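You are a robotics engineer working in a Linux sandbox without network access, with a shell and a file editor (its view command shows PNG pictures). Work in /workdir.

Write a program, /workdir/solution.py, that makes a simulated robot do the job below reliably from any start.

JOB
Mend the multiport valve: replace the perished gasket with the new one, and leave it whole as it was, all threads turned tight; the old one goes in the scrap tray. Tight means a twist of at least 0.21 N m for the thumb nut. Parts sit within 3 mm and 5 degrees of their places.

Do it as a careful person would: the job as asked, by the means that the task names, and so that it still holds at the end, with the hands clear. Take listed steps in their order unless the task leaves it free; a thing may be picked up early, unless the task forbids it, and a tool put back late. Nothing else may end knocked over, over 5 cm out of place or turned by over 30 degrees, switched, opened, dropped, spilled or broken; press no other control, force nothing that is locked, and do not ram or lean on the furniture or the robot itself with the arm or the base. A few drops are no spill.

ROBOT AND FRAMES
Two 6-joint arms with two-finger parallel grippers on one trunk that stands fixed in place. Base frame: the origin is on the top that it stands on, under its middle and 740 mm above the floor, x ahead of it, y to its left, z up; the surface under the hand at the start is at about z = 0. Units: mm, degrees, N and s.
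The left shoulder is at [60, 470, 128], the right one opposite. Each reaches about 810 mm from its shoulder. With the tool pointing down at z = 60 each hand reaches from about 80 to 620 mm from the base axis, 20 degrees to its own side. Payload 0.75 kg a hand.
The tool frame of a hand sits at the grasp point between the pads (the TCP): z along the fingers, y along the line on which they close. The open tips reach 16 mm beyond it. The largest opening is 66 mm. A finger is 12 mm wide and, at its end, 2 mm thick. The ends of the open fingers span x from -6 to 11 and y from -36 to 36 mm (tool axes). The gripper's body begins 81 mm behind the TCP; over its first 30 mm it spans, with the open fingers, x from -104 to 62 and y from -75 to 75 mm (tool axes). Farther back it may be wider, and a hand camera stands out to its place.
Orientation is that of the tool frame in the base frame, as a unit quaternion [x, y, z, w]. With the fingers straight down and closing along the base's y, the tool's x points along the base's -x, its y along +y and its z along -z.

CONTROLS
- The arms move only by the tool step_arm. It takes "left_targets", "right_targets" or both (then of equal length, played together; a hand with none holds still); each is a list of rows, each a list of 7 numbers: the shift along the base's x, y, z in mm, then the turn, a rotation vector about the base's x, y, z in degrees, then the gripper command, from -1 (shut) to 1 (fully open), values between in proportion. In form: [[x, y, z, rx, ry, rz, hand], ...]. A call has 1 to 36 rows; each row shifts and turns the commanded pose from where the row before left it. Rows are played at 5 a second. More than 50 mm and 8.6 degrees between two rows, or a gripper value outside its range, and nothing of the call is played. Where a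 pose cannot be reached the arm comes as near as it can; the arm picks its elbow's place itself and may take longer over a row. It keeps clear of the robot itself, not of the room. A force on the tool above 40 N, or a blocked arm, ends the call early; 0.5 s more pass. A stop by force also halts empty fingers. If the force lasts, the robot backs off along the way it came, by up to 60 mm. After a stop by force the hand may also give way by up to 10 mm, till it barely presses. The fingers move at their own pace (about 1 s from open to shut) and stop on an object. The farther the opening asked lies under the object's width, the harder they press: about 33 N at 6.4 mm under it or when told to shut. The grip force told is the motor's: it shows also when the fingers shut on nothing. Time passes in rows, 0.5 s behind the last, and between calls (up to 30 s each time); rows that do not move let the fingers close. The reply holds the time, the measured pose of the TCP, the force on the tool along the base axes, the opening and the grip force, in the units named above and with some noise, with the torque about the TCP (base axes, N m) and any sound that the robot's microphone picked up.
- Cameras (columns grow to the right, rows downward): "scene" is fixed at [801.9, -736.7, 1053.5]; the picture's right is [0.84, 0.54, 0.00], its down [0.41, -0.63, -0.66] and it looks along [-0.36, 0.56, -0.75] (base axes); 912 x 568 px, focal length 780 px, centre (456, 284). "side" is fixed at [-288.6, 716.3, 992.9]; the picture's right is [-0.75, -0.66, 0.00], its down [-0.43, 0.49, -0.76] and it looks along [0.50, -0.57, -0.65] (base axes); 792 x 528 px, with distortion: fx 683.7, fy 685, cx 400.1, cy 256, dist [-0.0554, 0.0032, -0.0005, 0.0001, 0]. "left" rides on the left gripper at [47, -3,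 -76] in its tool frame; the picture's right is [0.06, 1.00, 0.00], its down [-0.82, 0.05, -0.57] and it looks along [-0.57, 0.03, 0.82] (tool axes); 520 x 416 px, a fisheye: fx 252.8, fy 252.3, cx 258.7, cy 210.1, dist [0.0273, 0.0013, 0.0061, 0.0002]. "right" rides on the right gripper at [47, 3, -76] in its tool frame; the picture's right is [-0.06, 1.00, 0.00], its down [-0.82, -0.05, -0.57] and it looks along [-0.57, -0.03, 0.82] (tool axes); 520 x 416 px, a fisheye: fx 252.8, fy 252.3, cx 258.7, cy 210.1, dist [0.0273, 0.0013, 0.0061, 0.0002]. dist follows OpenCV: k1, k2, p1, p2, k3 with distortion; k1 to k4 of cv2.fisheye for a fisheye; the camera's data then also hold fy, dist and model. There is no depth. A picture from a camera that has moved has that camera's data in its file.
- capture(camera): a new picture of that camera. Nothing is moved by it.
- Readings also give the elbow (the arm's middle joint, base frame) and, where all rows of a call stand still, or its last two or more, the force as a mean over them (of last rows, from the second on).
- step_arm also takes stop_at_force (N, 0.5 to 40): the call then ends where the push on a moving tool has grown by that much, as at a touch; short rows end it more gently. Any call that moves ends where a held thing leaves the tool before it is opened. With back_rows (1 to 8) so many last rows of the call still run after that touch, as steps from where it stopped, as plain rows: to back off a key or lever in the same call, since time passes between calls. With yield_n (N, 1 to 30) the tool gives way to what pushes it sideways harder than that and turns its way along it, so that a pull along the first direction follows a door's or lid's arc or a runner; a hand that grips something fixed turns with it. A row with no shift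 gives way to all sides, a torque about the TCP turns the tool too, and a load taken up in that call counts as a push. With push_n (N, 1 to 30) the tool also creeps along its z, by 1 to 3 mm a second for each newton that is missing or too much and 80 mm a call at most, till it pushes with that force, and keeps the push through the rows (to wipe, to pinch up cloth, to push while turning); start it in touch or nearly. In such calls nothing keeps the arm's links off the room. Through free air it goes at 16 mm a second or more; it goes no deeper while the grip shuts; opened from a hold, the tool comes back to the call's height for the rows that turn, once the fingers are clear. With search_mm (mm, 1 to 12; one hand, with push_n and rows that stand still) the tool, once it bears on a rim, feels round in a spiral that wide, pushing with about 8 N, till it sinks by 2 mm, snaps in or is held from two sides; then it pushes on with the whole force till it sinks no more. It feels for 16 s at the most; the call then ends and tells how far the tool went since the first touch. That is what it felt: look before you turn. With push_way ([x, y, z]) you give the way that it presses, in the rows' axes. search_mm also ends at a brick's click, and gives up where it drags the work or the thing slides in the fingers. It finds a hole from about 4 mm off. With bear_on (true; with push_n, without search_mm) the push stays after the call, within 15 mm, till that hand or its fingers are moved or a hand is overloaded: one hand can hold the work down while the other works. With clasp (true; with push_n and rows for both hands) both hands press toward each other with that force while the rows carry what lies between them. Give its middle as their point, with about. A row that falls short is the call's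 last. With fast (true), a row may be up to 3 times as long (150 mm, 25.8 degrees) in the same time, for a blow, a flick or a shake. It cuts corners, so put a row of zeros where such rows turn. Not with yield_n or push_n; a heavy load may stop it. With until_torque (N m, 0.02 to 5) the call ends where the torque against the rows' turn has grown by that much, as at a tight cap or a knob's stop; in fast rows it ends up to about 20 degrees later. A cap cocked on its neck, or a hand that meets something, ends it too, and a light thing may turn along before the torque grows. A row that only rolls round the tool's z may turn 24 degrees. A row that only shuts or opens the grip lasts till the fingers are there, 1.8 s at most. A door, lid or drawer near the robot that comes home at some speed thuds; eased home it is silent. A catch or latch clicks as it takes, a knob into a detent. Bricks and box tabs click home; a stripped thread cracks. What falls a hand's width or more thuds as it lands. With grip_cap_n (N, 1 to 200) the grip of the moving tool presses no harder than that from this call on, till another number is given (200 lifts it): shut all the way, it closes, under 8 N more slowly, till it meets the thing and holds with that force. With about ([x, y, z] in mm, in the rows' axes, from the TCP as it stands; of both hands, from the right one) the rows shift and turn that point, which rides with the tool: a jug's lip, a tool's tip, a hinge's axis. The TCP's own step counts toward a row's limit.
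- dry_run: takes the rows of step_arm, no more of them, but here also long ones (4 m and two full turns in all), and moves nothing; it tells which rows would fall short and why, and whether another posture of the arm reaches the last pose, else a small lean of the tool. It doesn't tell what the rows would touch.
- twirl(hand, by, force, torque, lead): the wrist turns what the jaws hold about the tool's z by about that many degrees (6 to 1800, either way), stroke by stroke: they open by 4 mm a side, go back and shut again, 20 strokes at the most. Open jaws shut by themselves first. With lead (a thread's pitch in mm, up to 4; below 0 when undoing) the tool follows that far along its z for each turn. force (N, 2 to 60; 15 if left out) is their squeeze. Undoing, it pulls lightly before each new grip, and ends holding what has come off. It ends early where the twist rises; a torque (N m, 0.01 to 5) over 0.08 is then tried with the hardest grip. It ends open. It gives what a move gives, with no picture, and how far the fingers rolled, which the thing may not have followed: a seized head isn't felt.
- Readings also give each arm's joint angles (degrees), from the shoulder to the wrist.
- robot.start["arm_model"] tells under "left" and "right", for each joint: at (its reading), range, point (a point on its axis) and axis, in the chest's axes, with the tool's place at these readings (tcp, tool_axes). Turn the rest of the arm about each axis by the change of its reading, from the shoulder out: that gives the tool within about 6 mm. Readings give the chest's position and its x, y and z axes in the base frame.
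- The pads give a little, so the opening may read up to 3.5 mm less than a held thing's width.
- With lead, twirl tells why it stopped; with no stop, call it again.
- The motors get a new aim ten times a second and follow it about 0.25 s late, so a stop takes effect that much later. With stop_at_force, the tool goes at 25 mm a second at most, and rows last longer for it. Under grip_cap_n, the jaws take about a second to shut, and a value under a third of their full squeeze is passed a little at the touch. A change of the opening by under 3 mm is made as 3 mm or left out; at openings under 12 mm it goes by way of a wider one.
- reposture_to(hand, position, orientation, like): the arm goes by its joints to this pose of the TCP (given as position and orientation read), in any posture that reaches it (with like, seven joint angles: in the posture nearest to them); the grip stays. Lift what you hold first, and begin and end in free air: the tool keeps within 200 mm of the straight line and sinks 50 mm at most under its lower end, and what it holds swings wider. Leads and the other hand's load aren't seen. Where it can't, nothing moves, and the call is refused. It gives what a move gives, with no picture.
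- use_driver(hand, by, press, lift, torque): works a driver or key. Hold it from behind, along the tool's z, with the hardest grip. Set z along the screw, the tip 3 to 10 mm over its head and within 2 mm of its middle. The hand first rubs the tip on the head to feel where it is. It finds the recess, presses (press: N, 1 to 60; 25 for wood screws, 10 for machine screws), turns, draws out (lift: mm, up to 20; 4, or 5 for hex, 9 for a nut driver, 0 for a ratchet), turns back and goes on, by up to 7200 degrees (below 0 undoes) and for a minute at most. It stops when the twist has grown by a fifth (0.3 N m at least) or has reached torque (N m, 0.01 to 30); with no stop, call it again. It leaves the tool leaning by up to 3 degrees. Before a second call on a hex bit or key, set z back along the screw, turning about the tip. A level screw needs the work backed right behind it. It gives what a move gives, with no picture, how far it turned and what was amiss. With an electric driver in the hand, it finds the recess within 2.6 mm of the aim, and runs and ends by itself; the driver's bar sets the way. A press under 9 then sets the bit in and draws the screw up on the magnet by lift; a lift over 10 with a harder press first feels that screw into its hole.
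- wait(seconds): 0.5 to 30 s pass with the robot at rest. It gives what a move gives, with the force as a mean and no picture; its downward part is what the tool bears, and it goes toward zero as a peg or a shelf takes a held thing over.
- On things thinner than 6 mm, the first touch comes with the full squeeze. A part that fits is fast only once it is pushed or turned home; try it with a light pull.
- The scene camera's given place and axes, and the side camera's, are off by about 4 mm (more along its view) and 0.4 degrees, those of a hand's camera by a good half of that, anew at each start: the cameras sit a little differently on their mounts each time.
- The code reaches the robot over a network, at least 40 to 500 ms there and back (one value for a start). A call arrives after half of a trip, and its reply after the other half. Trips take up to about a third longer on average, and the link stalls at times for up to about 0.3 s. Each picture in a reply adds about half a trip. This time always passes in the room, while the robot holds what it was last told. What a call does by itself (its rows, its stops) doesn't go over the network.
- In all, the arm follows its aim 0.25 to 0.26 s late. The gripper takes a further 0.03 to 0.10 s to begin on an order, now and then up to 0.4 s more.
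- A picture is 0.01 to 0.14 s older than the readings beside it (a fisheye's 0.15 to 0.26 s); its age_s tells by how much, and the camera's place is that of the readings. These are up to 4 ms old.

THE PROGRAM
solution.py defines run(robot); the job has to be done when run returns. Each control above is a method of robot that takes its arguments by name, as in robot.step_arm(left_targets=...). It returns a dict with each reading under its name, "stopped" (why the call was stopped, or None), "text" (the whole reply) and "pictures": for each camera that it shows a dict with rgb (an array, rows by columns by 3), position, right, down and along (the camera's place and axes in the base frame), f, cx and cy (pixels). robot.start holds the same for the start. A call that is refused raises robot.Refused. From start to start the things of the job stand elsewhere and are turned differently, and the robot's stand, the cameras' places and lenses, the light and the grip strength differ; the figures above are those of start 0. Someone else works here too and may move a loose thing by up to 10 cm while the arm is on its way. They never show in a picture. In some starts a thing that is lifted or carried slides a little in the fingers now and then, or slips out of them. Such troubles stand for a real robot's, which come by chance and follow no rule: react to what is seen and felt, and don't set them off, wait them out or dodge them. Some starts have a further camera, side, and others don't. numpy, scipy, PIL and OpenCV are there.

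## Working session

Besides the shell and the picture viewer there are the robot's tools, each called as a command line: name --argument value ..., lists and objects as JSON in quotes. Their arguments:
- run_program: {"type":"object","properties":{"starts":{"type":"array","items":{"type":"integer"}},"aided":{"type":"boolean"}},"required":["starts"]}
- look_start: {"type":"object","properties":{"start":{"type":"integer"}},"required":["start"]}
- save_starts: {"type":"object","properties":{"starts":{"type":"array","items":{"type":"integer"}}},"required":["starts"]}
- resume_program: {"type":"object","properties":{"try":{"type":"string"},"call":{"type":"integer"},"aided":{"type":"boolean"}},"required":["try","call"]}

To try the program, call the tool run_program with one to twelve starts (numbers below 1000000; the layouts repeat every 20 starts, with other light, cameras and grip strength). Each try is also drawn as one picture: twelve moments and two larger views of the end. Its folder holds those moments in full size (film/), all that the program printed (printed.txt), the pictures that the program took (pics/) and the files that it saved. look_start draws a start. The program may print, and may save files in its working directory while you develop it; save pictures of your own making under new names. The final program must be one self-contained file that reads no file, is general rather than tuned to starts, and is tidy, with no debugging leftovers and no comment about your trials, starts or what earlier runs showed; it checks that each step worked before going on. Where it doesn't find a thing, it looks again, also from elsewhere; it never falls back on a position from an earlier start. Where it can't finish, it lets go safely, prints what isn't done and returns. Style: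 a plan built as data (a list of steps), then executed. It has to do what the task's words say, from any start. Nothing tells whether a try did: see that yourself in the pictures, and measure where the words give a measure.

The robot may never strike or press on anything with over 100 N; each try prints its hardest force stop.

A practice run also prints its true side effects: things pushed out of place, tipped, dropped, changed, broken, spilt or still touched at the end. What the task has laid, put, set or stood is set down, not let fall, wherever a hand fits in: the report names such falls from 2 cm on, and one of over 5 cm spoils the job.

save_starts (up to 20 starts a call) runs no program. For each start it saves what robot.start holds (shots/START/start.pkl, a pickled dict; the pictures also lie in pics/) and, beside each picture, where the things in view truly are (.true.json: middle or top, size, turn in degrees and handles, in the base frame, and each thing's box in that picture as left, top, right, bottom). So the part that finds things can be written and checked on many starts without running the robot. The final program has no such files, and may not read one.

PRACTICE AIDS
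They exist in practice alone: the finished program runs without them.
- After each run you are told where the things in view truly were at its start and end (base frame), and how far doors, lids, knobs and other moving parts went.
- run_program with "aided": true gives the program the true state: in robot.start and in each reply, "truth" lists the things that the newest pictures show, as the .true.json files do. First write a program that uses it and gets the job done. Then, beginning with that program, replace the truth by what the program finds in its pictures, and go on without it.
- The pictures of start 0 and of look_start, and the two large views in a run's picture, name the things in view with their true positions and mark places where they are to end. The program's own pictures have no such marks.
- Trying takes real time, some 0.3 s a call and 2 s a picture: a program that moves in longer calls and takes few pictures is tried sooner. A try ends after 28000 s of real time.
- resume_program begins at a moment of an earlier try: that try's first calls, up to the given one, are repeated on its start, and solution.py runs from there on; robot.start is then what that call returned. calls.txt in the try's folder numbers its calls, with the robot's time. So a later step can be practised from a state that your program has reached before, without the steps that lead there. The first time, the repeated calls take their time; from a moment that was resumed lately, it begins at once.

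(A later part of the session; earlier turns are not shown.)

```bash
cd /workdir; sed -n '/==== step 16/,/no grasp/p' runs/046_start114/say.txt | cut -c1-190 | head -60; echo; grep -B9 -A3 "force on the tool" runs/046_start121/say.txt | cut -c1-200 | head -30
```

```text
==== step 16 fit_in ('nut 2',) #474 t=1270 real 778 cpu 84
#476 t=1276 look right arm [0. 0. 0. 0. 0. 0.] lever:15/0.72 nut 2:61/0.83 nut 3:57/0.81 tray:25/0.77
       nut 2 moved [ 3.3  0.7  0.9 -0.3 -0.1 -0.3] at [ 419.1 -413.6    0.6] y1 t0.7 true [410, -414, 23] y-93 t0 err [9.3 0.4 0.6]
#482 t=1285 took nut 2 right T [ 421.9 -413.    45.3] head 1 lean 1 q [ 10.  10. 114.  -1.  57.   7.] gap 27.40
pull 6 [ 1.1 -1.6  8. ] -3.90
#485 t=1289 look right arm [0. 0. 0. 0. 0. 0.] lever:29/0.87 nut 2:52/0.81 nut 3:55/0.78 tray:23/0.89
       nut 2 moved [ 0.1 -0.1 -0.3 -0.  -0.2 -0.3] at [ 420.7 -415.5   41.3] y-0 t0.6 true [411, -416, 64] y-94 t1 err [9.8 0.6 0.3]
#487 t=1296 look right arm [-0.1  0.1 -0.2 -0.  -0.  -0. ] cover:151/0.91 rotor:48/0.86 nut 1:66/0.85 nut 2:43/0.78 body:119/0.89
       nut 2 moved [ 0.6  0.  -1.4 -0.1 -0.5 -0.1] at [211.3  25.9 130.4] y76 t1.4 true [205, 28, 154] y-15 t2 err [ 6.1 -2.7 -0.6]
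#489 t=1299 look right arm [ 0.2  0.1  0.  -0.   0.  -0. ] cover:164/0.89 rotor:34/0.84 nut 1:35/0.96 nut 2:48/0.84 body:101/0.79
       nut 2 moved [-0.2  0.1 -0.1  0.   0.1  0. ] at [208.7  24.3  92.6] y75 t0.4 true [203, 27, 116] y-15 t0 err [ 5.8 -2.6 -0.4]
#494 t=1306    sink 6.4 [1.6 0.7 7.4] F [0.6, 0.4, 0.2]
#495 t=1308    sink 4.2 [-0.   0.5  3.2] F [2.0, 7.0, 3.0]
#496 t=1309    sink 2.1 [-0.6  0.   2.5] F [-1.6, -3.6, 0.6]
#497 t=1310    sink 0.0 [0.4 0.6 1.9] F [0.7, 2.4, 3.2]
#498 t=1311    sink 0.1 [ 0.3 -0.1 -0.1] F [-1.1, -2.5, 2.5]
#499 t=1312    sink -1.6 [ 0.3  0.  -0. ] F [5.0, 14.2, 5.4]
#500 t=1313    sink -3.3 [ 0.4  0.1 -0.2] F [1.2, 0.6, 6.9]
#501 t=1315    sink -5.0 [ 0.4  0.2 -0.1] F [3.5, 7.3, 13.3]
#502 t=1315 look right arm [ 0.2  0.1  0.  -0.   0.  -0. ] cover:172/0.89 rotor:27/0.63 nut 1:35/0.96 nut 2:52/0.82 body:101/0.74
       nut 2 moved [-0.3  0.  -0.1 -0.   0.2 -0.1] at [210.2  23.6  86.8] y76 t0.3 true [204, 26, 110] y-15 t0 err [ 6.2 -2.5 -0.2]
held misfit nut 2 0.29 -0.20 0.32 0.00
#506 t=1320 look right arm [-0.1 -0.1 -0.1  0.  -0.   0. ] cover:135/0.92 rotor:48/0.84 nut 1:66/0.90 nut 2:59/0.88 body:107/0.99
       nut 2 moved [-0.5 -0.2  0.4 -0.1 -0.   0. ] at [210.3  23.1  87.1] y75 t0.4 true [205, 26, 110] y-14 t0 err [ 5.2 -2.9  0.1]
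misfit nut 2 0.68 0.07 0.38 0.00 False
==== step 17 screw ('nut 2',) #506 t=1320 real 802 cpu 88
#508 t=1323 look right arm [-0.1  0.  -0.1  0.  -0.  -0. ] cover:148/0.92 rotor:50/0.86 nut 1:68/0.86 nut 2:64/0.91 body:106/0.98
       nut 2 moved [-0.6 -0.5 -0.   0.   0.  -0. ] at [210.3  23.   87. ] y75 t0.0 true [205, 26, 110] y-14 t0 err [ 5.3 -2.9 -0. ]
#510 t=1330    swing open yaw 600 turns 6.00 tq -0.04 off [-2.5  0.2 -0.8  0.1 -0.2  0. ] gap 42.20 F [-1.3, -6.0, -0.9] 
#513 t=1343    swing shut yaw 270 turns 5.08 tq -0.02 off [ 1.6 -0.  -5.4 -0.5  0.2  0. ] gap 27.70 F [2.3, 8.2, 1.1] 
#515 t=1353    swing open yaw 600 turns 5.08 tq 0.00 off [-0.9 -1.9  2.1 -0.1  0.2  0. ] gap 41.80 F [2.9, 7.4, 1.7] 
#519 t=1367    swing shut yaw 270 turns 4.17 tq -0.00 off [ 0.5  1.   2.8  0.7 -0.1  0. ] gap 0.00 F [0.3, -1.7, 0.3] 
PRINT screw nut 2: the fingers have lost nut 2
wide nut 2 0.00 6/0.05
#524 t=1379 look right arm [ 0.  -0.2 -0.1 -0.   0.1  0. ] cover:134/0.84 rotor:49/0.88 nut 1:68/0.88 nut 2:1/0.00 body:107/0.99
       nut 2 moved [-0.2  0.1 -0.  -0.  -0.   0. ] at [210.1  22.9  86.9] y75 t0.0 true [324, -50, 104] y-8 t0 err [-113.8   72.9    5.9]
PRINT screw nut 2: nut 2 is not on its stud
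#530 t=1395 look left arm [ 0.1 -0.1  0.1  0.  -0.   0. ] cover:143/0.73 rotor:31/1.00 body:142/0.75
#532 t=1400 look left arm [-0.1 -0.8  0.4  0.2 -0.1 -0. ] cover:164/0.68 rotor:31/0.83 old gasket:43/0.22 nut 1:93/0.88 body:169/0.63
#532 t=1400 spot nut 2 none
#534 t=1405 look left arm [-0.1 -0.   0.1  0.  -0.  -0. ] cover:165/0.76 rotor:27/0.74 old gasket:95/0.79 nut 1:101/0.91 tray:72/0.84 body:169/0.55
#534 t=1405 spot nut 2 [344.3  -2.9   8.5] y169 t81 40 0.63 0.76 true [315, 3, 16] y-5 t72 err [ 7.  -1.6 -4. ]
PRINT screw nut 2: no grasp takes the nut 2 to its place

#139 t=430    swing shut yaw 429 turns 4.25 tq -0.05 off [ 0.1 -0.1 -0.4  0.1  0.1 -0. ] gap 27.30 F [3.0, -13.7, -5.1] 
#140 t=434    swing open yaw 320 turns 4.25 tq -0.01 off [1.1 1.6 0.6 0.1 0.1 0. ] gap 42.30 F [-2.7, 7.1, -1.4] 
#141 t=438    swing shut yaw 430 turns 4.56 tq 0.04 off [-0.3 -1.1  0.7 -0.3  0.  -0. ] gap 27.30 F [3.8, -14.7, -8.3] 
#142 t=443    swing open yaw 320 turns 4.56 tq -0.01 off [-0.3 -0.4  0.7 -0.2  0.1  0. ] gap 42.30 F [-2.4, 8.2, -0.7] 
#143 t=447    swing shut yaw 430 turns 4.86 tq 0.05 off [ 0.1 -0.1  0.3 -0.1  0.1  0. ] gap 26.90 F [3.6, -13.9, -5.5] 
#144 t=451    swing open yaw 320 turns 4.86 tq 0.01 off [-0.3  0.3  0.2 -0.  -0.3 -0. ] gap 42.00 F [-1.6, 7.6, -1.6] 
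#145 t=456    swing shut yaw 429 turns 5.17 tq 0.01 off [-0.4 -0.8  0.2 -0.3  0.2  0. ] gap 27.30 F [3.8, -14.2, -5.0] 
#146 t=460    swing open yaw 320 turns 5.17 tq 0.00 off [ 0.2 -0.9 -0.2  0.2  0.2 -0. ] gap 42.30 F [-1.6, 7.7, -1.5] 
#147 t=464    swing shut yaw 429 turns 5.47 tq 0.05 off [ 0.2 -0.2 -0.5  0.3  0.  -0. ] gap 27.60 F [3.2, -18.2, -7.2] 
  #148 t=465.2 step_arm ['stops so far: 1, the hardest at 47 N', 'stopped in row 3 (left hand): the force on the tool passed its limit at 47 N (the readings are from after the stop); the commanded pos
PRINT unscrew nut 2: stopped in row 3 (left hand): the force on the tool passed its limit at 47 N (the readings are from after the stop); the commanded pose is now the measured one
  #149 t=466.1 step_arm ['stops so far: 1, the hardest at 47 N'] 
  #150 t=467.8 step_arm ['stops so far: 1, the hardest at 47 N'] 
  #151 t=470.5 step_arm ['stops so far: 1, the hardest at 47 N'] 
--
#752 t=2019    sink 8.0 [-0.6  0.3  6.8] F [1.0, -2.5, 3.3]
  #753 t=2020.7 step_arm ['stops so far: 1, the hardest at 47 N'] 
  #754 t=2021.8 step_arm ['stops so far: 1, the hardest at 47 N'] 
#754 t=2022    sink -1.0 [-0.4  0.2  0.4] F [-1.9, 7.6, 0.3]
  #755 t=2023.1 step_arm ['stops so far: 1, the hardest at 47 N'] 
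#755 t=2023    sink -3.0 [-0.5 -0.4  0. ] F [-0.5, 3.1, 7.6]
  #756 t=2024.6 step_arm ['stops so far: 1, the hardest at 47 N'] 
#756 t=2025    sink -5.0 [-0.4 -0.4  0.1] F [2.0, -1.8, 14.7]
  #757 t=2028.1 step_arm ['stops so far: 1, the hardest at 47 N'] 
  #758 t=2029.2 step_arm ['stops so far: 1, the hardest at 47 N', "stopped in row 2 (left hand): the force on the tool changed by as much as was asked; the commanded pose now lies on the row's line, a
#758 t=2029    sink 14.0 [-0.5  0.8  1.4] F [-2.0, 6.8, -2.5]
  #759 t=2032.7 step_arm ['heard: snap', 'stops so far: 1, the hardest at 47 N'] 
  #760 t=2034.0 step_arm ['stops so far: 1, the hardest at 47 N', "stopped in row 3 (left hand): the force on the tool changed by as much as was asked; the commanded pose now lies on the row's line, a
#760 t=2034    sink 20.0 [-0.5  0.5 -1.2] F [-1.2, 3.8, -1.8]
#761 t=2034 look left arm [-0.1 -0.1 -0.1  0.  -0.  -0. ] lever:74/0.82 cover:121/0.84 old gasket:119/0.93 nut 1:73/0.85 nut 2:83/0.88 nut 3:81/0.89 tray:27/0.61 body:164/0.94
```

```bash
cd /workdir; ls; ls dev | head -100; wc -l dev/{geom,solid,fit,hand,parts,find,arm,room,job}.py
```

```text
dev
pics
runs
shots
solution.py
start0
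D1.pkl
D2.pkl
arm.py
arm_old.py
arm_v3.py
arm_v6.py
arm_v7.py
base0.py
build.py
calib.py
calls.py
cfg.py
data.py
devrun.py
draw.py
ed.py
final.sh
find.py
find_v5.py
find_v6.py
find_v7.py
fingerfit.pkl
fingers.pkl
fit.py
fit_old.py
fit_v3.py
geom.py
hand.py
hand_v1.py
harness.py
head.txt
job.py
job_v1.py
job_v2.py
job_v3.py
job_v4.py
job_v5.py
job_v6.py
job_v7.py
kin.pkl
lagan.py
lagan2.py
mk.sh
mkr.sh
model0.py
model1.py
model2.py
mont.py
offl.py
ov.py
parts.py
parts_v5.py
parts_v6.py
parts_v7.py
room.py
room_v1.py
room_v2.py
room_v3.py
room_v5.py
room_v6.py
room_v7.py
sets.pkl
show.py
sim_look.py
solid.py
solid_v3.py
t1.py
t10.py
t11.py
t12.py
t13.py
t14.py
t15.py
t16.py
t17.py
t2.py
t20.py
t21.py
t22.py
t23.py
t24.py
t25.py
t26.py
t27.py
t28.py
t29.py
t3.py
t30.py
t31.py
t32.py
t33.py
t34.py
t35.py
t36.py
t37.py
t38.py
t39.py
t4.py
t40.py
t41.py
  132 dev/geom.py
  143 dev/solid.py
  137 dev/fit.py
   77 dev/hand.py
  143 dev/parts.py
  217 dev/find.py
  271 dev/arm.py
  213 dev/room.py
  671 dev/job.py
 2004 total
```

```bash
cd /workdir; cat dev/job.py
```

```text
from room import *


# ---------------------------------------------------------------- looking

DOUBTS = {"seated": (0.8, 0.8, 0.4, 0.3, 0.3, 1.5), "loose": (4, 4, 1.5, 0.7, 0.7, 4),
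          "astray": (4, 4, 4, 4, 4, 4), "held": (2.5, 0.4, 2.5, 0.2, 4, 2)}
OUTLOOKS = [(170, 240), (380, 240), (330, 450)]  # places on each arm's side from which the bench is seen


def convincing(thing, expected):
    """Whether a fit is to be believed: the farther it is from the expected pose, the more edges have to bear it out."""
    return thing.seen > 15 and thing.support > 0.37 + 0.03 * min(norm(twist(inv(expected) @ thing.T)), 6)


class Scout:
    """Moves the hands about and keeps the room's record true to what their cameras show."""

    def __init__(self, robot):
        self.robot, self.view, self.arms = robot, None, [Arm(robot, side) for side in ("left", "right")]
        self.room, self.busy = Room(self.arms), None
        self.parts, self.body = self.room.parts, self.room.parts["body"]

    def travel(self, arm, q):
        """Take an arm to these joint angles, once the other is out of its way."""
        if self.busy not in (None, arm):
            self.retire(self.busy)
        self.busy = arm
        arm.follow(self.room.route(arm, q), rest=2)

    def retire(self, arm):
        self.travel(arm, arm.solve(pose((290, 490 * arm.outward, 260)) @ DOWN))
        self.busy = None

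    def visit(self, arm, point, away, roll=0.0):
        """Point the hand at a place from that far away, if it can be done."""
        q = self.room.vantage(arm, point, away, roll)
        if q is not None:
            arm.opening = 0.0 if arm.load else OPEN
            self.travel(arm, q)
        return q is not None

    def known(self):
        """The parts whose looks and places are known."""
        return [part for part in self.parts.values() if part.state != "lost" and part.name != "leaflet"]

    def model(self, arm, part, T, wide=False):
        """A part at a pose, ready to be fitted with the doubt that its state leaves, or with a wider one."""
        doubt = 3 * np.maximum(DOUBTS[part.state], 1) if wide else DOUBTS.get(part.state)
        pivot = inv(T) @ arm.T @ arm.pads if part is arm.load else part.kind.middle(T)
        return Thing(part.kind.solids, T, doubt, pivot=pivot)

    def refit(self, arm, part, things):
        """Seek farther for a part that fits badly; for a load, through every way in which it may have swung."""
        others = [Thing(other.solids, other.T, None, False) for other in things.values() if other is not things[part]]
        swings = range(-140, 141, 20) if part is arm.load and things[part].support < 0.55 else ()
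        tries = [self.model(arm, part, T, True) for T in [arm.T @ arm.swung(angle) for angle in swings] or [part.T]]
        for thing in tries:
            fit(self.view, [thing, *others], None, (30, 22, 16, 10, 6, 4, 2.5, 2))
        say("wide", part.name, things[part].support, *(f"{t.seen}/{t.support:.2f}" for t in tries))  # DEV
        best = max(tries + [things[part]], key=lambda thing: thing.seen * thing.support ** 2)
        return best if best.support > things[part].support + 0.2 else things[part]

    def look(self, arm, target=None, rough=False):
        """Fit what is near the hand to a new picture, and give the parts that are where they were thought to be.

        The valve's body corrects the arm's readings; the poses of the target and of the load are renewed.
        """
        view = self.view = arm.view()
        if arm.load:
            arm.load.T = arm.T @ arm.hold
        note_view(self, arm)  # DEV
        things = {part: self.model(arm, part, part.T) for part in self.known() if norm((part.T - view.T)[:2, 3]) < 330}
        if not any(thing.edges for thing in things.values()):
            return set()
        doubt, reaches = [2, 2, 2, 0.7, 0.7, 0.7], (10, 6, 4, 2.5, 2)
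        if rough:
            bounds = self.body.T[:2, 3:] + [-70, 70]
            shown = candidates(view, VALVE.solids, VALVE.paints, [yaw_of(self.body.T)], bounds, 1)[0][0]
            view.T = self.body.T @ inv(shown) @ view.T
            doubt, reaches = [12, 12, 8, 4, 4, 4], (16, 12, 8, 5, 3, 2)
        fit(view, list(things.values()), doubt, reaches, inv(arm.mount))
        for part in things.keys() & {target, arm.load}:
            if things[part].support < 0.7:
                things[part] = self.refit(arm, part, things)
        seen = {part for part, thing in things.items() if convincing(thing, part.T)}
        before = arm.T  # DEV
        if self.body in seen and things[self.body].seen > 60:
            arm.learn(view.T @ inv(arm.mount), view.covariance)
        shift = arm.T @ arm.mount @ inv(view.T)
        note_look(self, arm, things, shift, before, target)  # DEV
        view.T = arm.T @ arm.mount
        for part in seen & {target, arm.load}:
            part.T = shift @ things[part].T
        if arm.load in seen:
            arm.hold = inv(arm.T) @ arm.load.T
        for part in things.keys() - {target}:
            if part.state == "loose" and things[part].due > 30 and things[part].support < 0.2:
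                say("gone?", part.name, things[part].due, things[part].support)  # DEV
                self.spot(part, self.suspect(part, part.T[:3, 3]), 0.65)
        return seen

    def seat_of(self, part):
        return self.body.T @ SEATS[part.name]

    def misfit(self, part, seat):
        """How far a part is from its seat: sideways, upward, tilted and turned."""
        d = inv(seat) @ part.T
        return norm(d[:2, 3]), d[2, 3], tilt_of(d), wrap(yaw_of(d), part.kind.period) if part.kind.period else 0.0

    def suspect(self, part, aim):
        """The poses, with their scores, at which the last picture suggests a lost part round a place."""
        view, kind = self.view, KINDS[part.name]
        for other in self.room.standing(part):
            if other.kind is kind or other.name == "leaflet":
                view.hide(apply(other.T, other.kind.shell))
        guessed = [guess for level in ((0, 12) if kind.packing else (0,))
                   for guess in guesses(view, kind, aim[:2, None] + [-170, 170], level)]
        if part.name in SEATS and norm(part.T[:2, 3] - self.body.T[:2, 3]) < 200:
            seat = raised(self.seat_of(part), min(part.turns, THREAD))
            turns = np.array([seat[:3, :3], part.T[:3, :3]])
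            guessed += zip((pose(seat[:3, 3], R) for R in turns), painted(view, kind, seat[None, :3, 3], turns))
            for level in (seat[2, 3] + 12, 107 if self.parts["cover"].state == "seated" else 80):
                guessed += guesses(view, kind, self.body.T[:2, 3:] + [-90, 90], level, 2)
        if kind.grips and part.name not in NUTS:
            guessed += [guess for T, _ in best_first(guessed)[:3] for guess in tilted(view, kind, T)]
        return best_first(guessed)

    def spot(self, part, guessed, least=0.5):
        """Take the best of the guesses for a lost part's pose, if the last picture bears it out."""
        others = [Thing(other.kind.solids, other.T, None, False) for other in self.known() if other is not part]
        thing = find(self.view, KINDS[part.name], guessed, others, least)
        note_spot(self, part, thing)  # DEV
        if thing is None:
            return False
        part.T, part.state, part.kind = thing.T, "astray", KINDS[part.name].at(thing.T)
        shell = apply(part.T, part.kind.shell)
        if shell[:, 2].min() < 15:
            sunk = [z - 100 * self.room.space(shell + [0, 0, z], part, 0.0).mean() for z in range(8)]
            part.T = raised(part.T, np.argmin(sunk))
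            part.state = "loose" if part.kind.rests_at(part.T) else "astray"
        if part.name in NUTS:
            aside, up, tilt, _ = self.misfit(part, self.seat_of(part))
            if aside < 3 and abs(up) < THREAD + 3 and tilt < 6:
                part.state, part.turns = "seated", up
        if part.kind.packing and part.state == "loose" and 6 < part.T[2, 3]:
            self.parts["card"].T, self.parts["card"].state = flat(*part.T[:2, 3]), "fixed"
        return True

    def glance(self, part, aim, away, roll=0.0):
        """Look at a place with the hand that holds something, or else the nearer one; give the guesses for a part."""
        arms = [arm for arm in self.arms if arm.load] or sorted(self.arms, key=lambda arm: norm(aim - arm.shoulder))
        arm = next((arm for arm in arms if self.visit(arm, aim, away, roll)), None)
        if arm is None:
            return []
        self.look(arm)
        return self.suspect(part, aim)

    def locate(self, part):
        """Look for a lost part round where it was last, then all over the bench.

        Where its colours show, the hand looks closely at that place, from up to three sides.
        """
        last, tried = part.T[:3, 3] * [1, 1, 0], []
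        aims = [last] + [last + polar(110, angle) for angle in (45, 135, 225, 315)]
        aims += [np.array([x, side * y, 0.0]) for side in (1, -1) for x, y in OUTLOOKS]
        for aim in aims:
            guessed = self.glance(part, aim, 240)
            for roll, least in ((0, 0.68), (80, 0.6), (-80, 0.5)):
                hints = [(T @ part.kind.middle(T))[:3, 3] for T, score in guessed if score > HINT]
                hint = next((hint for hint in hints if all(norm((hint - old)[:2]) > 50 for old in tried)), None)
                if hint is None:
                    break
                guessed = self.glance(part, hint, 50 + 1.4 * part.kind.size, roll)
                if self.spot(part, guessed, least):
                    return
            else:
                tried.append(hint)
        raise Trouble(f"the {part.name} is not to be found")

    def find_valve(self):
        def views():
            for camera in ("scene", "side"):
                if camera in self.robot.start["pictures"]:
                    yield View(self.robot.capture(camera=camera)["pictures"][camera])
            for arm in self.arms:
                if self.visit(arm, (220, 40 * arm.outward, 0), 330):
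                    yield arm.view()

        for view in views():
            valve = find(view, VALVE, guesses(view, VALVE, BENCH))
            if valve:
                self.body.T, self.body.state = flat(*valve.T[:2, 3], 0, yaw_of(valve.T)), "fixed"
                for name in SEATS.keys() - {"new gasket"}:
                    self.parts[name].T, self.parts[name].state = self.body.T @ SEATS[name], "seated"
                return
        raise Trouble("the valve is not to be found")

    def find_camera(self, arm):
        """Learn how a camera sits on its hand, from pictures of the fingers before several backgrounds."""
        shots = [(View(self.robot.start["pictures"][arm.side]), OPEN)]
        for roll in (70, -70, 140, 0):
            shots.append((arm.view(), arm.gap))
            arm.mount, share = fit_mount(shots, mount_of(arm.side))
            say("mount", twist(inv(mount_of(arm.side)) @ arm.mount), share)  # DEV
            if share > 0.7:
                return
            self.visit(arm, (290, 400 * arm.outward, 0), 260, roll)
        raise Trouble(f"the {arm.side} camera does not show its fingers")

    def calibrate(self, arm):
        """Learn the error of an arm's readings from three views of the valve."""
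        count = 0
        for away, roll in ((130, 0), (90, 80), (60, -80), (110, 130), (80, -130), (160, 40)):
            if count < 3 and self.visit(arm, raised(self.body.T, 148)[:3, 3], away, roll):
                count += self.body in self.look(arm, rough=not count)
        if count < 3:
            raise Trouble(f"the {arm.side} camera does not show the valve")

    def recentre(self, arm):
        """Put down to the first sight of the valve what an arm has taken for the shift of its stand."""
        for part in self.room.standing(self.parts["robot"]):
            part.T = flat(*-arm.error[6:8]) @ part.T
        arm.error[6:8] = 0

    def survey(self):
        """Find the valve, tune both arms on it, and map the rest of the bench."""
        for arm in self.arms:
            self.busy = None
            self.retire(arm)
            self.find_camera(arm)
        self.find_valve()
        for arm in self.arms:
            self.calibrate(arm)
            if arm is self.arms[0]:
                self.recentre(arm)
            for x, y in OUTLOOKS:
                aim = np.array([x, y * arm.outward, 0.0])
                if self.visit(arm, aim, 300):
                    self.look(arm)
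                    self.room.floor.add(self.view)
                    for name in ("new gasket", "tray"):
                        if self.parts[name].state == "lost":
                            self.spot(self.parts[name], self.suspect(self.parts[name], aim), 0.6)
        leaflet = self.room.floor.leaflet()
        if leaflet is not None:
            self.parts["leaflet"].T, self.parts["leaflet"].state = leaflet, "fixed"
        for name in ("new gasket", "tray"):
            if self.parts[name].state == "lost":
                self.locate(self.parts[name])


# ---------------------------------------------------------------- handling

TIGHT = 0.38  # N m at the wrist, which leaves well over the twist asked for once its friction is taken off
FIRM = 0.31   # N m that will do if the pads slip before that
SWUNG = 14.0  # degrees by which a load may swing in the fingers before it is put down and taken anew


class Spanner:
    """A hand round a thumb nut. It keeps count of how many turns the nut is from tight."""

    def __init__(self, arm, nut, seat, grasp, yaw):
        self.arm, self.nut, self.seat, self.grasp, self.yaw = arm, nut, seat, grasp, yaw

    def pose(self, yaw, turns):
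        return self.seat @ flat(0, 0, np.clip(turns, 0, THREAD), yaw) @ self.grasp

    def swing(self, to, opening, **options):
        """Go round the nut to a yaw; with shut fingers the nut turns too."""
        arm, nut, shut, start = self.arm, self.nut, not opening, self.yaw
        yaws = np.linspace(start, to, int(abs(to - start) / 8) + 2)[1:]
        if shut and arm.opening:
            arm.settle(self.pose(start, nut.turns), 2.0, 3.0)
        arm.opening = opening
        stopped = arm.follow(arm.trace([self.pose(yaw, nut.turns + shut * (yaw - start) / 360) for yaw in yaws]),
                             touching=shut, **options)
        middle = (start + to) / 2
        self.yaw = middle + wrap(yaw_of(inv(self.seat) @ arm.T @ inv(self.grasp)) - middle)
        nut.turns += shut * (self.yaw - start) / 360
        note_swing(self, shut, stopped)  # DEV
        if shut and abs(arm.gap - nut.kind.width) > 4:
            raise Trouble(f"the fingers have lost {nut.name}")
        return stopped


class Mechanic(Scout):
    """The steps of the job. Each starts from the room as it is, so it can be tried again."""

    def ways(self, part, goals):
        """Where a part may go, best first, each as a function of the arm: to its goals, or down to be taken anew."""
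        return [goals] * (tilt_of(part.T) < 60) + [partial(self.room.spots, part, rest) for rest in part.kind.stages]
< truncated lines 293-334 >
..."the {part.name} does not come away")
        arm.move(raised(part.T @ grasp, part.kind.lift), 5.0)
        if part.kind.hang:
            arm.rise(part.kind.hang)
        self.check_load(arm)

    def check_load(self, arm, in_the_open=True):
        """See how the load lies in the fingers now. Close to its seat it may be hard to see."""
        part = arm.load
        if arm.gap < 0.5 * part.kind.width:
            raise Trouble(f"the {part.name} has slipped out")
        if part not in self.look(arm) and in_the_open:
            raise Trouble(f"the {part.name} is not seen in the fingers")
        if part.kind.hang and abs(arm.swing) > SWUNG:
            raise Trouble(f"the {part.name} has swung in the fingers")

    def carry(self, part, goals):
        """Bring a part over one of its goals; where no grasp serves for that, by way of the table."""
        for _ in range(6):
            if part.state != "held":
                self.pick(part, goals)
            arm, ways = self.busy, self.ways(part, goals)
            options = ((way, self.room.deliver(arm, part, inv(arm.hold), way(arm), 0.3)) for way in ways)
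            way, found = next((option for option in options if option[1]), (None, None))
            if found is None:
                break
            self.travel(arm, arm.lifted(found[1], part.kind.hang))
            self.check_load(arm)
            if way is goals:
                return arm, found[0]
            if found[0][2, :3] @ LEVER_HANGING[2, :3] > 0.99:
                self.lay(arm)
            else:
                self.set_down(arm, found[0])
        raise Trouble(f"the {part.name} cannot be taken to its place")

    def height(self, arm, goal):
        return (arm.T @ arm.hold)[2, 3] - goal[2, 3]

    def sink(self, arm, goal, start, end):
        """Lower the load between two heights over its goal, in short steps; tell whether it came to bear."""
        behind = 0.0
        for height in np.linspace(start, end, int(np.ceil((start - end) / 2.2)) + 1)[1:]:
            arm.move(raised(goal, height) @ inv(arm.hold), 2.3, 1, touching=True)
            note_sink(self, arm, goal, height)  # DEV
            before, behind = behind, self.height(arm, goal) - height
            if (behind > 3.2 and behind > before + 1.2 > 2.2) or (behind > 1 and arm.borne > 19):
                return True
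        return False

    def release(self, arm, state="loose"):
        """Let go of the load, and see from above how it has come to lie."""
        part = arm.load
        arm.relax()
        part.T, part.state, arm.load = arm.T @ arm.hold, state, None
        arm.grip(part.kind.opening)
        arm.move(arm.T @ pose(36 * arm.T[2, :3] * [1, 0, 1]), 6.0)
        if part not in self.look(arm, part):
            part.state = "lost"

    def set_down(self, arm, goal):
        part = arm.load
        arm.move(raised(goal, 5) @ inv(arm.hold), rest=1)
        if not self.sink(arm, goal, 5, -12) or self.height(arm, goal) > 5:
            raise Trouble(f"the {part.name} does not come to stand")
        self.release(arm)
        if part.state == "lost" or tilt_of(goal) > 15:
            part.state = "lost"
            self.locate(part)

    def lay(self, arm):
        """Put down a load that hangs askew, the right way up; how it lies then has to be found anew."""
        part, poses = arm.load, self.room.draw(arm)
        self.travel(arm, arm.solve(raised(poses[0], 30)))
        arm.move(raised(poses[0], 16), 5.0, 1)
        self.sink(arm, poses[0] @ arm.hold, 16, -8)
        offsets = np.linspace(arm.T[2, 3] - poses[0][2, 3] - 1, 0, len(poses))
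        arm.follow(arm.trace([raised(T, offset) for T, offset in zip(poses, offsets)]), touching=True)
        arm.hold = arm.swung(-arm.slant)
        self.release(arm)
        part.state = "lost"

    def let_go(self, arm):
        """Lower a load, however it lies in the fingers, till it bears on a free spot, and open them."""
        height = 125 + arm.load.kind.hang
        if not any(self.visit(arm, group[0][:3, 3], height) for group in self.room.spots(arm.load, UPRIGHT, arm)):
            raise Trouble(f"there is no place to lay the {arm.load.name} down")
        self.sink(arm, raised(arm.T @ arm.hold, -height), height, 0)
        self.release(arm)

    def enter(self, arm, goal, mouth):
        """Line the load up over a height at which it enters something, and lower it; if it bears, feel for the way."""
        for _ in range(4):
            if self.height(arm, goal) < mouth + 1:
                arm.move(raised(arm.T, mouth + 4 - self.height(arm, goal)), 3.0, 1)
            arm.move(raised(goal, mouth + 4) @ inv(arm.hold), 6.0)
            self.check_load(arm, False)
            arm.settle(raised(goal, mouth + 2.5) @ inv(arm.hold), 0.5, 1.3, arm.hold[:3, 3])
            self.sink(arm, goal, mouth + 2.5, mouth - 6)
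            if self.height(arm, goal) > mouth - 2.5:
                arm.relax()
                arm.press(5, 3, search_mm=4)
            if self.height(arm, goal) < mouth - 2.5 and norm((arm.T @ arm.hold - goal)[:2, 3]) < 4:
                return
        raise Trouble(f"the {arm.load.name} does not go in")

    def reach_round(self, nut):
        """Put an open hand round a nut. Gives its spanner, the ends of its strokes and the pose by which it came."""
        seat = self.seat_of(nut)
        sweep = self.room.sweep(nut, seat)
        if sweep is None:
            raise Trouble(f"{nut.name} cannot be turned")
        arm, grasp, (lo, hi) = sweep
        yaw = (lo + hi) / 2
        spanner = Spanner(arm, nut, seat, grasp, yaw)
        stroke = spanner.pose(yaw, nut.turns)
        for lean in sum(LEANS, ()):
            entry = stroke @ pose((0, 0, nut.kind.pad), turn("y", lean)) @ pose((0, 0, -nut.kind.pad))
            q = self.room.reach(arm, nut, entry)
            if q is not None:
                arm.opening = nut.kind.opening
                self.travel(arm, q)
                if nut not in self.look(arm, nut) or self.misfit(nut, seat)[0] > 4:
                    nut.state = "lost"
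                    raise Trouble(f"{nut.name} is not on its stud")
                arm.move(entry, rest=1)
                if lean:
                    arm.move(stroke, rest=1)
                return spanner, lo, hi, inv(stroke) @ entry
        raise Trouble(f"the hand cannot get round {nut.name}")

    def leave(self, spanner, yaw, entry):
        arm, nut = spanner.arm, spanner.nut
        arm.relax()
        spanner.swing(yaw, nut.kind.opening)
        nut.T = raised(spanner.seat, np.clip(nut.turns, 0, THREAD))
        entry = spanner.pose(yaw, nut.turns) @ entry
        arm.move(entry, rest=0)
        arm.move(raised(entry, 34), 6.0)

    # -- the steps

    def unscrew(self, name):
        """Undo a nut. The last strokes end with a pull, so that the fingers never open round a nut that is free."""
        nut = self.parts[name]
        if nut.state == "lost":
            self.locate(nut)
        if nut.state != "seated":
            return
        spanner, lo, hi, entry = self.reach_round(nut)
        arm = spanner.arm
        for _ in range(int(8 * 360 / (hi - lo)) + 2):
            spanner.swing(lo, nut.kind.opening)
            spanner.swing(min(hi, lo + max(90, 360 * (THREAD + 0.4 - nut.turns))), 0.0, grip_cap_n=200)
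            if nut.turns > THREAD - 0.7 and arm.pull(16):
                arm.load, arm.grasp, arm.hold, nut.state = nut, spanner.grasp, inv(spanner.grasp), "held"
                arm.rise(nut.kind.lift)
                return self.check_load(arm)
        self.leave(spanner, (lo + hi) / 2, entry)
        raise Trouble(f"{name} does not come off")

    def park(self, name):
        part = self.parts[name]
        if name in NUTS:
            self.unscrew(name)
        if part.state != "loose" or part.T[2, 3] > 10 or tilt_of(part.T) > 15:
            self.set_down(*self.carry(part, partial(self.room.spots, part, part.kind.rests[0])))

    def scrap(self, name):
        part, tray = self.parts[name], self.parts["tray"]

        def goals(_):
            return [[flat(*tray.T[:2, 3], 4, yaw) for yaw in range(0, 360, 15)]]

        for _ in range(3):
            if tray.state == "lost":
                self.locate(tray)
            arm, goal = self.carry(part, goals)
            if tray not in self.look(arm, tray):
                tray.state = "lost"
            elif norm(tray.T[:2, 3] - goal[:2, 3]) < 12:
                self.set_down(arm, pose((*tray.T[:2, 3], 4), goal[:3, :3]))
                if norm(part.T[:2, 3] - tray.T[:2, 3]) < 30:
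                    return
        raise Trouble(f"the {name} is not in the tray")

    def fit_in(self, name):
        part = self.parts[name]
        part.turns = THREAD if name in NUTS else 0.0
        seat = raised(self.seat_of(part), part.turns)
        if name == "lever":
            seat[:2, 3] = self.parts["rotor"].T[:2, 3]
        period = part.kind.period
        yaws = [period * round(yaw_of(inv(seat) @ part.T) / period)] if period else range(0, 360, 15)
        arm, goal = self.carry(part, lambda _: [[seat @ flat(0, 0, 0, yaw) for yaw in yaws]])
        for mouth in part.kind.mouths:
            self.enter(arm, goal, mouth)
        arm.heard = ""
        if self.height(arm, goal) > 4:
            arm.move(raised(goal, 3) @ inv(arm.hold), 3.0, 1, touching=True)
        self.sink(arm, goal, self.height(arm, goal), -5)
        for force in (14, 20, 28):
            if name == "lever" and "snap" not in arm.heard:
                arm.press(force, 14)
                note_sink(self, arm, goal, force)  # DEV
        snapped = "snap" in arm.heard
        self.check_load(arm, False)
        say("held misfit", name, *self.misfit(part, seat))  # DEV
        if not snapped and norm(self.misfit(part, seat)[:2]) > 4.5:
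            raise Trouble(f"the {name} has not gone down into its place")
        self.release(arm)
        aside, up, tilt, yaw = self.misfit(part, seat)
        say("misfit", name, aside, up, tilt, yaw, snapped)  # DEV
        sits = snapped and abs(up) < 5 if name == "lever" else abs(up) < 2.4 and tilt < 3 and abs(yaw) < 3.5
        if part.state == "lost" or aside > 2.4 or not sits:
            if name == "lever":
                self.park(name)
                self.align("rotor")
            raise Trouble(f"the {name} does not sit in its place")
        part.T, part.state = seat @ flat(0, 0, 0, yaw_of(inv(seat) @ part.T)), "seated"

    def screw(self, name):
        nut = self.parts[name]
        if nut.state == "lost":
            self.locate(nut)
        if nut.state != "seated":
            self.fit_in(name)
        spanner, lo, hi, entry = self.reach_round(nut)
        arm, tight, firm = spanner.arm, False, 0
        for _ in range(int(9 * 360 / (hi - lo)) + 4):
            spanner.swing(hi, nut.kind.opening)
            if spanner.swing(lo, 0.0, grip_cap_n=24, until_torque=0.2) or -arm.wrist_torque > 0.2:
                for _ in range(6):
                    if not tight and spanner.yaw > lo + 4:
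                        spanner.swing(max(lo, spanner.yaw - 9), 0.0, grip_cap_n=200)
                        firm += -arm.wrist_torque > FIRM
                        tight = -arm.wrist_torque > TIGHT or firm > 4
            if tight:
                break
        self.leave(spanner, (lo + hi) / 2, entry)
        nut.state = "loose"
        seen = nut in self.look(arm, nut)
        nut.state = "seated"
        up = self.misfit(nut, spanner.seat)[1]
        say("screwed", name, nut.turns, up, tight)  # DEV
        if not (tight and seen and up < 2):
            nut.turns = np.clip(up, 0.0, THREAD)
            if tight and seen:
                self.unscrew(name)
            raise Trouble(f"{name} is not tight")

    def align(self, name):
        """Turn the rotor or the lever in its seat till it points as it did."""
        part = self.parts[name]
        seat = self.seat_of(part)
        for _ in range(4):
            arm, grasp = self.approach(part, lambda _: [[seat]])
            yaw = self.misfit(part, seat)[3]
            say("yaw", name, yaw)  # DEV
            if abs(yaw) < 2:
                return
            self.take(arm, part, grasp)
            arm.move(part.T @ flat(0, 0, 0, -yaw) @ inv(arm.hold), 4.0, touching=True)
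            self.release(arm, "seated")
        raise Trouble(f"the {name} does not point as it did")

    def clear_hands(self):
        if self.busy:
            self.retire(self.busy)

    # -- troubles

    def recover(self):
        """After a trouble: note a load that is gone, free the fingers, back off, and put down a load that is awry."""
        arm = self.busy
        if arm is None:
            return
        arm.relax()
        if arm.load and arm.gap < 0.5 * arm.load.kind.width:
            arm.load.T, arm.load.state, arm.load = arm.T @ arm.hold, "lost", None
        if not arm.load:
            arm.grip(min(OPEN, max(arm.opening, arm.gap + 14 * (not arm.opening))))
        hang = arm.load.kind.hang if arm.load else 0.0
        if arm.T[2, 3] < 230:
            arm.rise(36 + hang)
        if arm.load and arm.load not in self.look(arm):
            self.let_go(arm)
        elif hang and abs(arm.swing) > SWUNG:
            self.lay(arm)

    def attempt(self, step, *names):
        """Try a step a few times; tell whether it was done."""
        for tries in range(7):
            try:
                if tries:
                    self.recover()
                step(self, *names)
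                return True
            except (Trouble, self.robot.Refused) as trouble:
                print(f"{step.__name__} {' '.join(names)}: {trouble}")
        return False

    def unload(self):
        if self.busy and self.busy.load:
            self.let_go(self.busy)

    def give_up(self):
        """Put down what is held and take the hands away."""
        for step in (Mechanic.recover, Mechanic.unload, Mechanic.clear_hands):
            self.attempt(step)


PLAN = [
    (Mechanic.survey,),
    (Mechanic.park, "lever"),
    *[(step, nut) for nut in NUTS for step in (Mechanic.unscrew, Mechanic.park)],
    (Mechanic.park, "cover"),
    (Mechanic.park, "rotor"),
    (Mechanic.scrap, "old gasket"),
    (Mechanic.fit_in, "new gasket"),
    (Mechanic.fit_in, "rotor"),
    (Mechanic.fit_in, "cover"),
    *[(step, nut) for nut in NUTS for step in (Mechanic.fit_in, Mechanic.screw)],
    (Mechanic.align, "rotor"),
    (Mechanic.fit_in, "lever"),
    (Mechanic.align, "lever"),
    (Mechanic.clear_hands,),
]


def run(robot):
    mechanic = Mechanic(robot)
    for done, step in enumerate(PLAN):
        if not mechanic.attempt(*step):
            mechanic.give_up()
            print("Not done:", "; ".join(" ".join([action.__name__, *names]) for action, *names in PLAN[done:]))
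            return
    print("The valve is whole again, with the new gasket in it; the old one is in the tray.")
```

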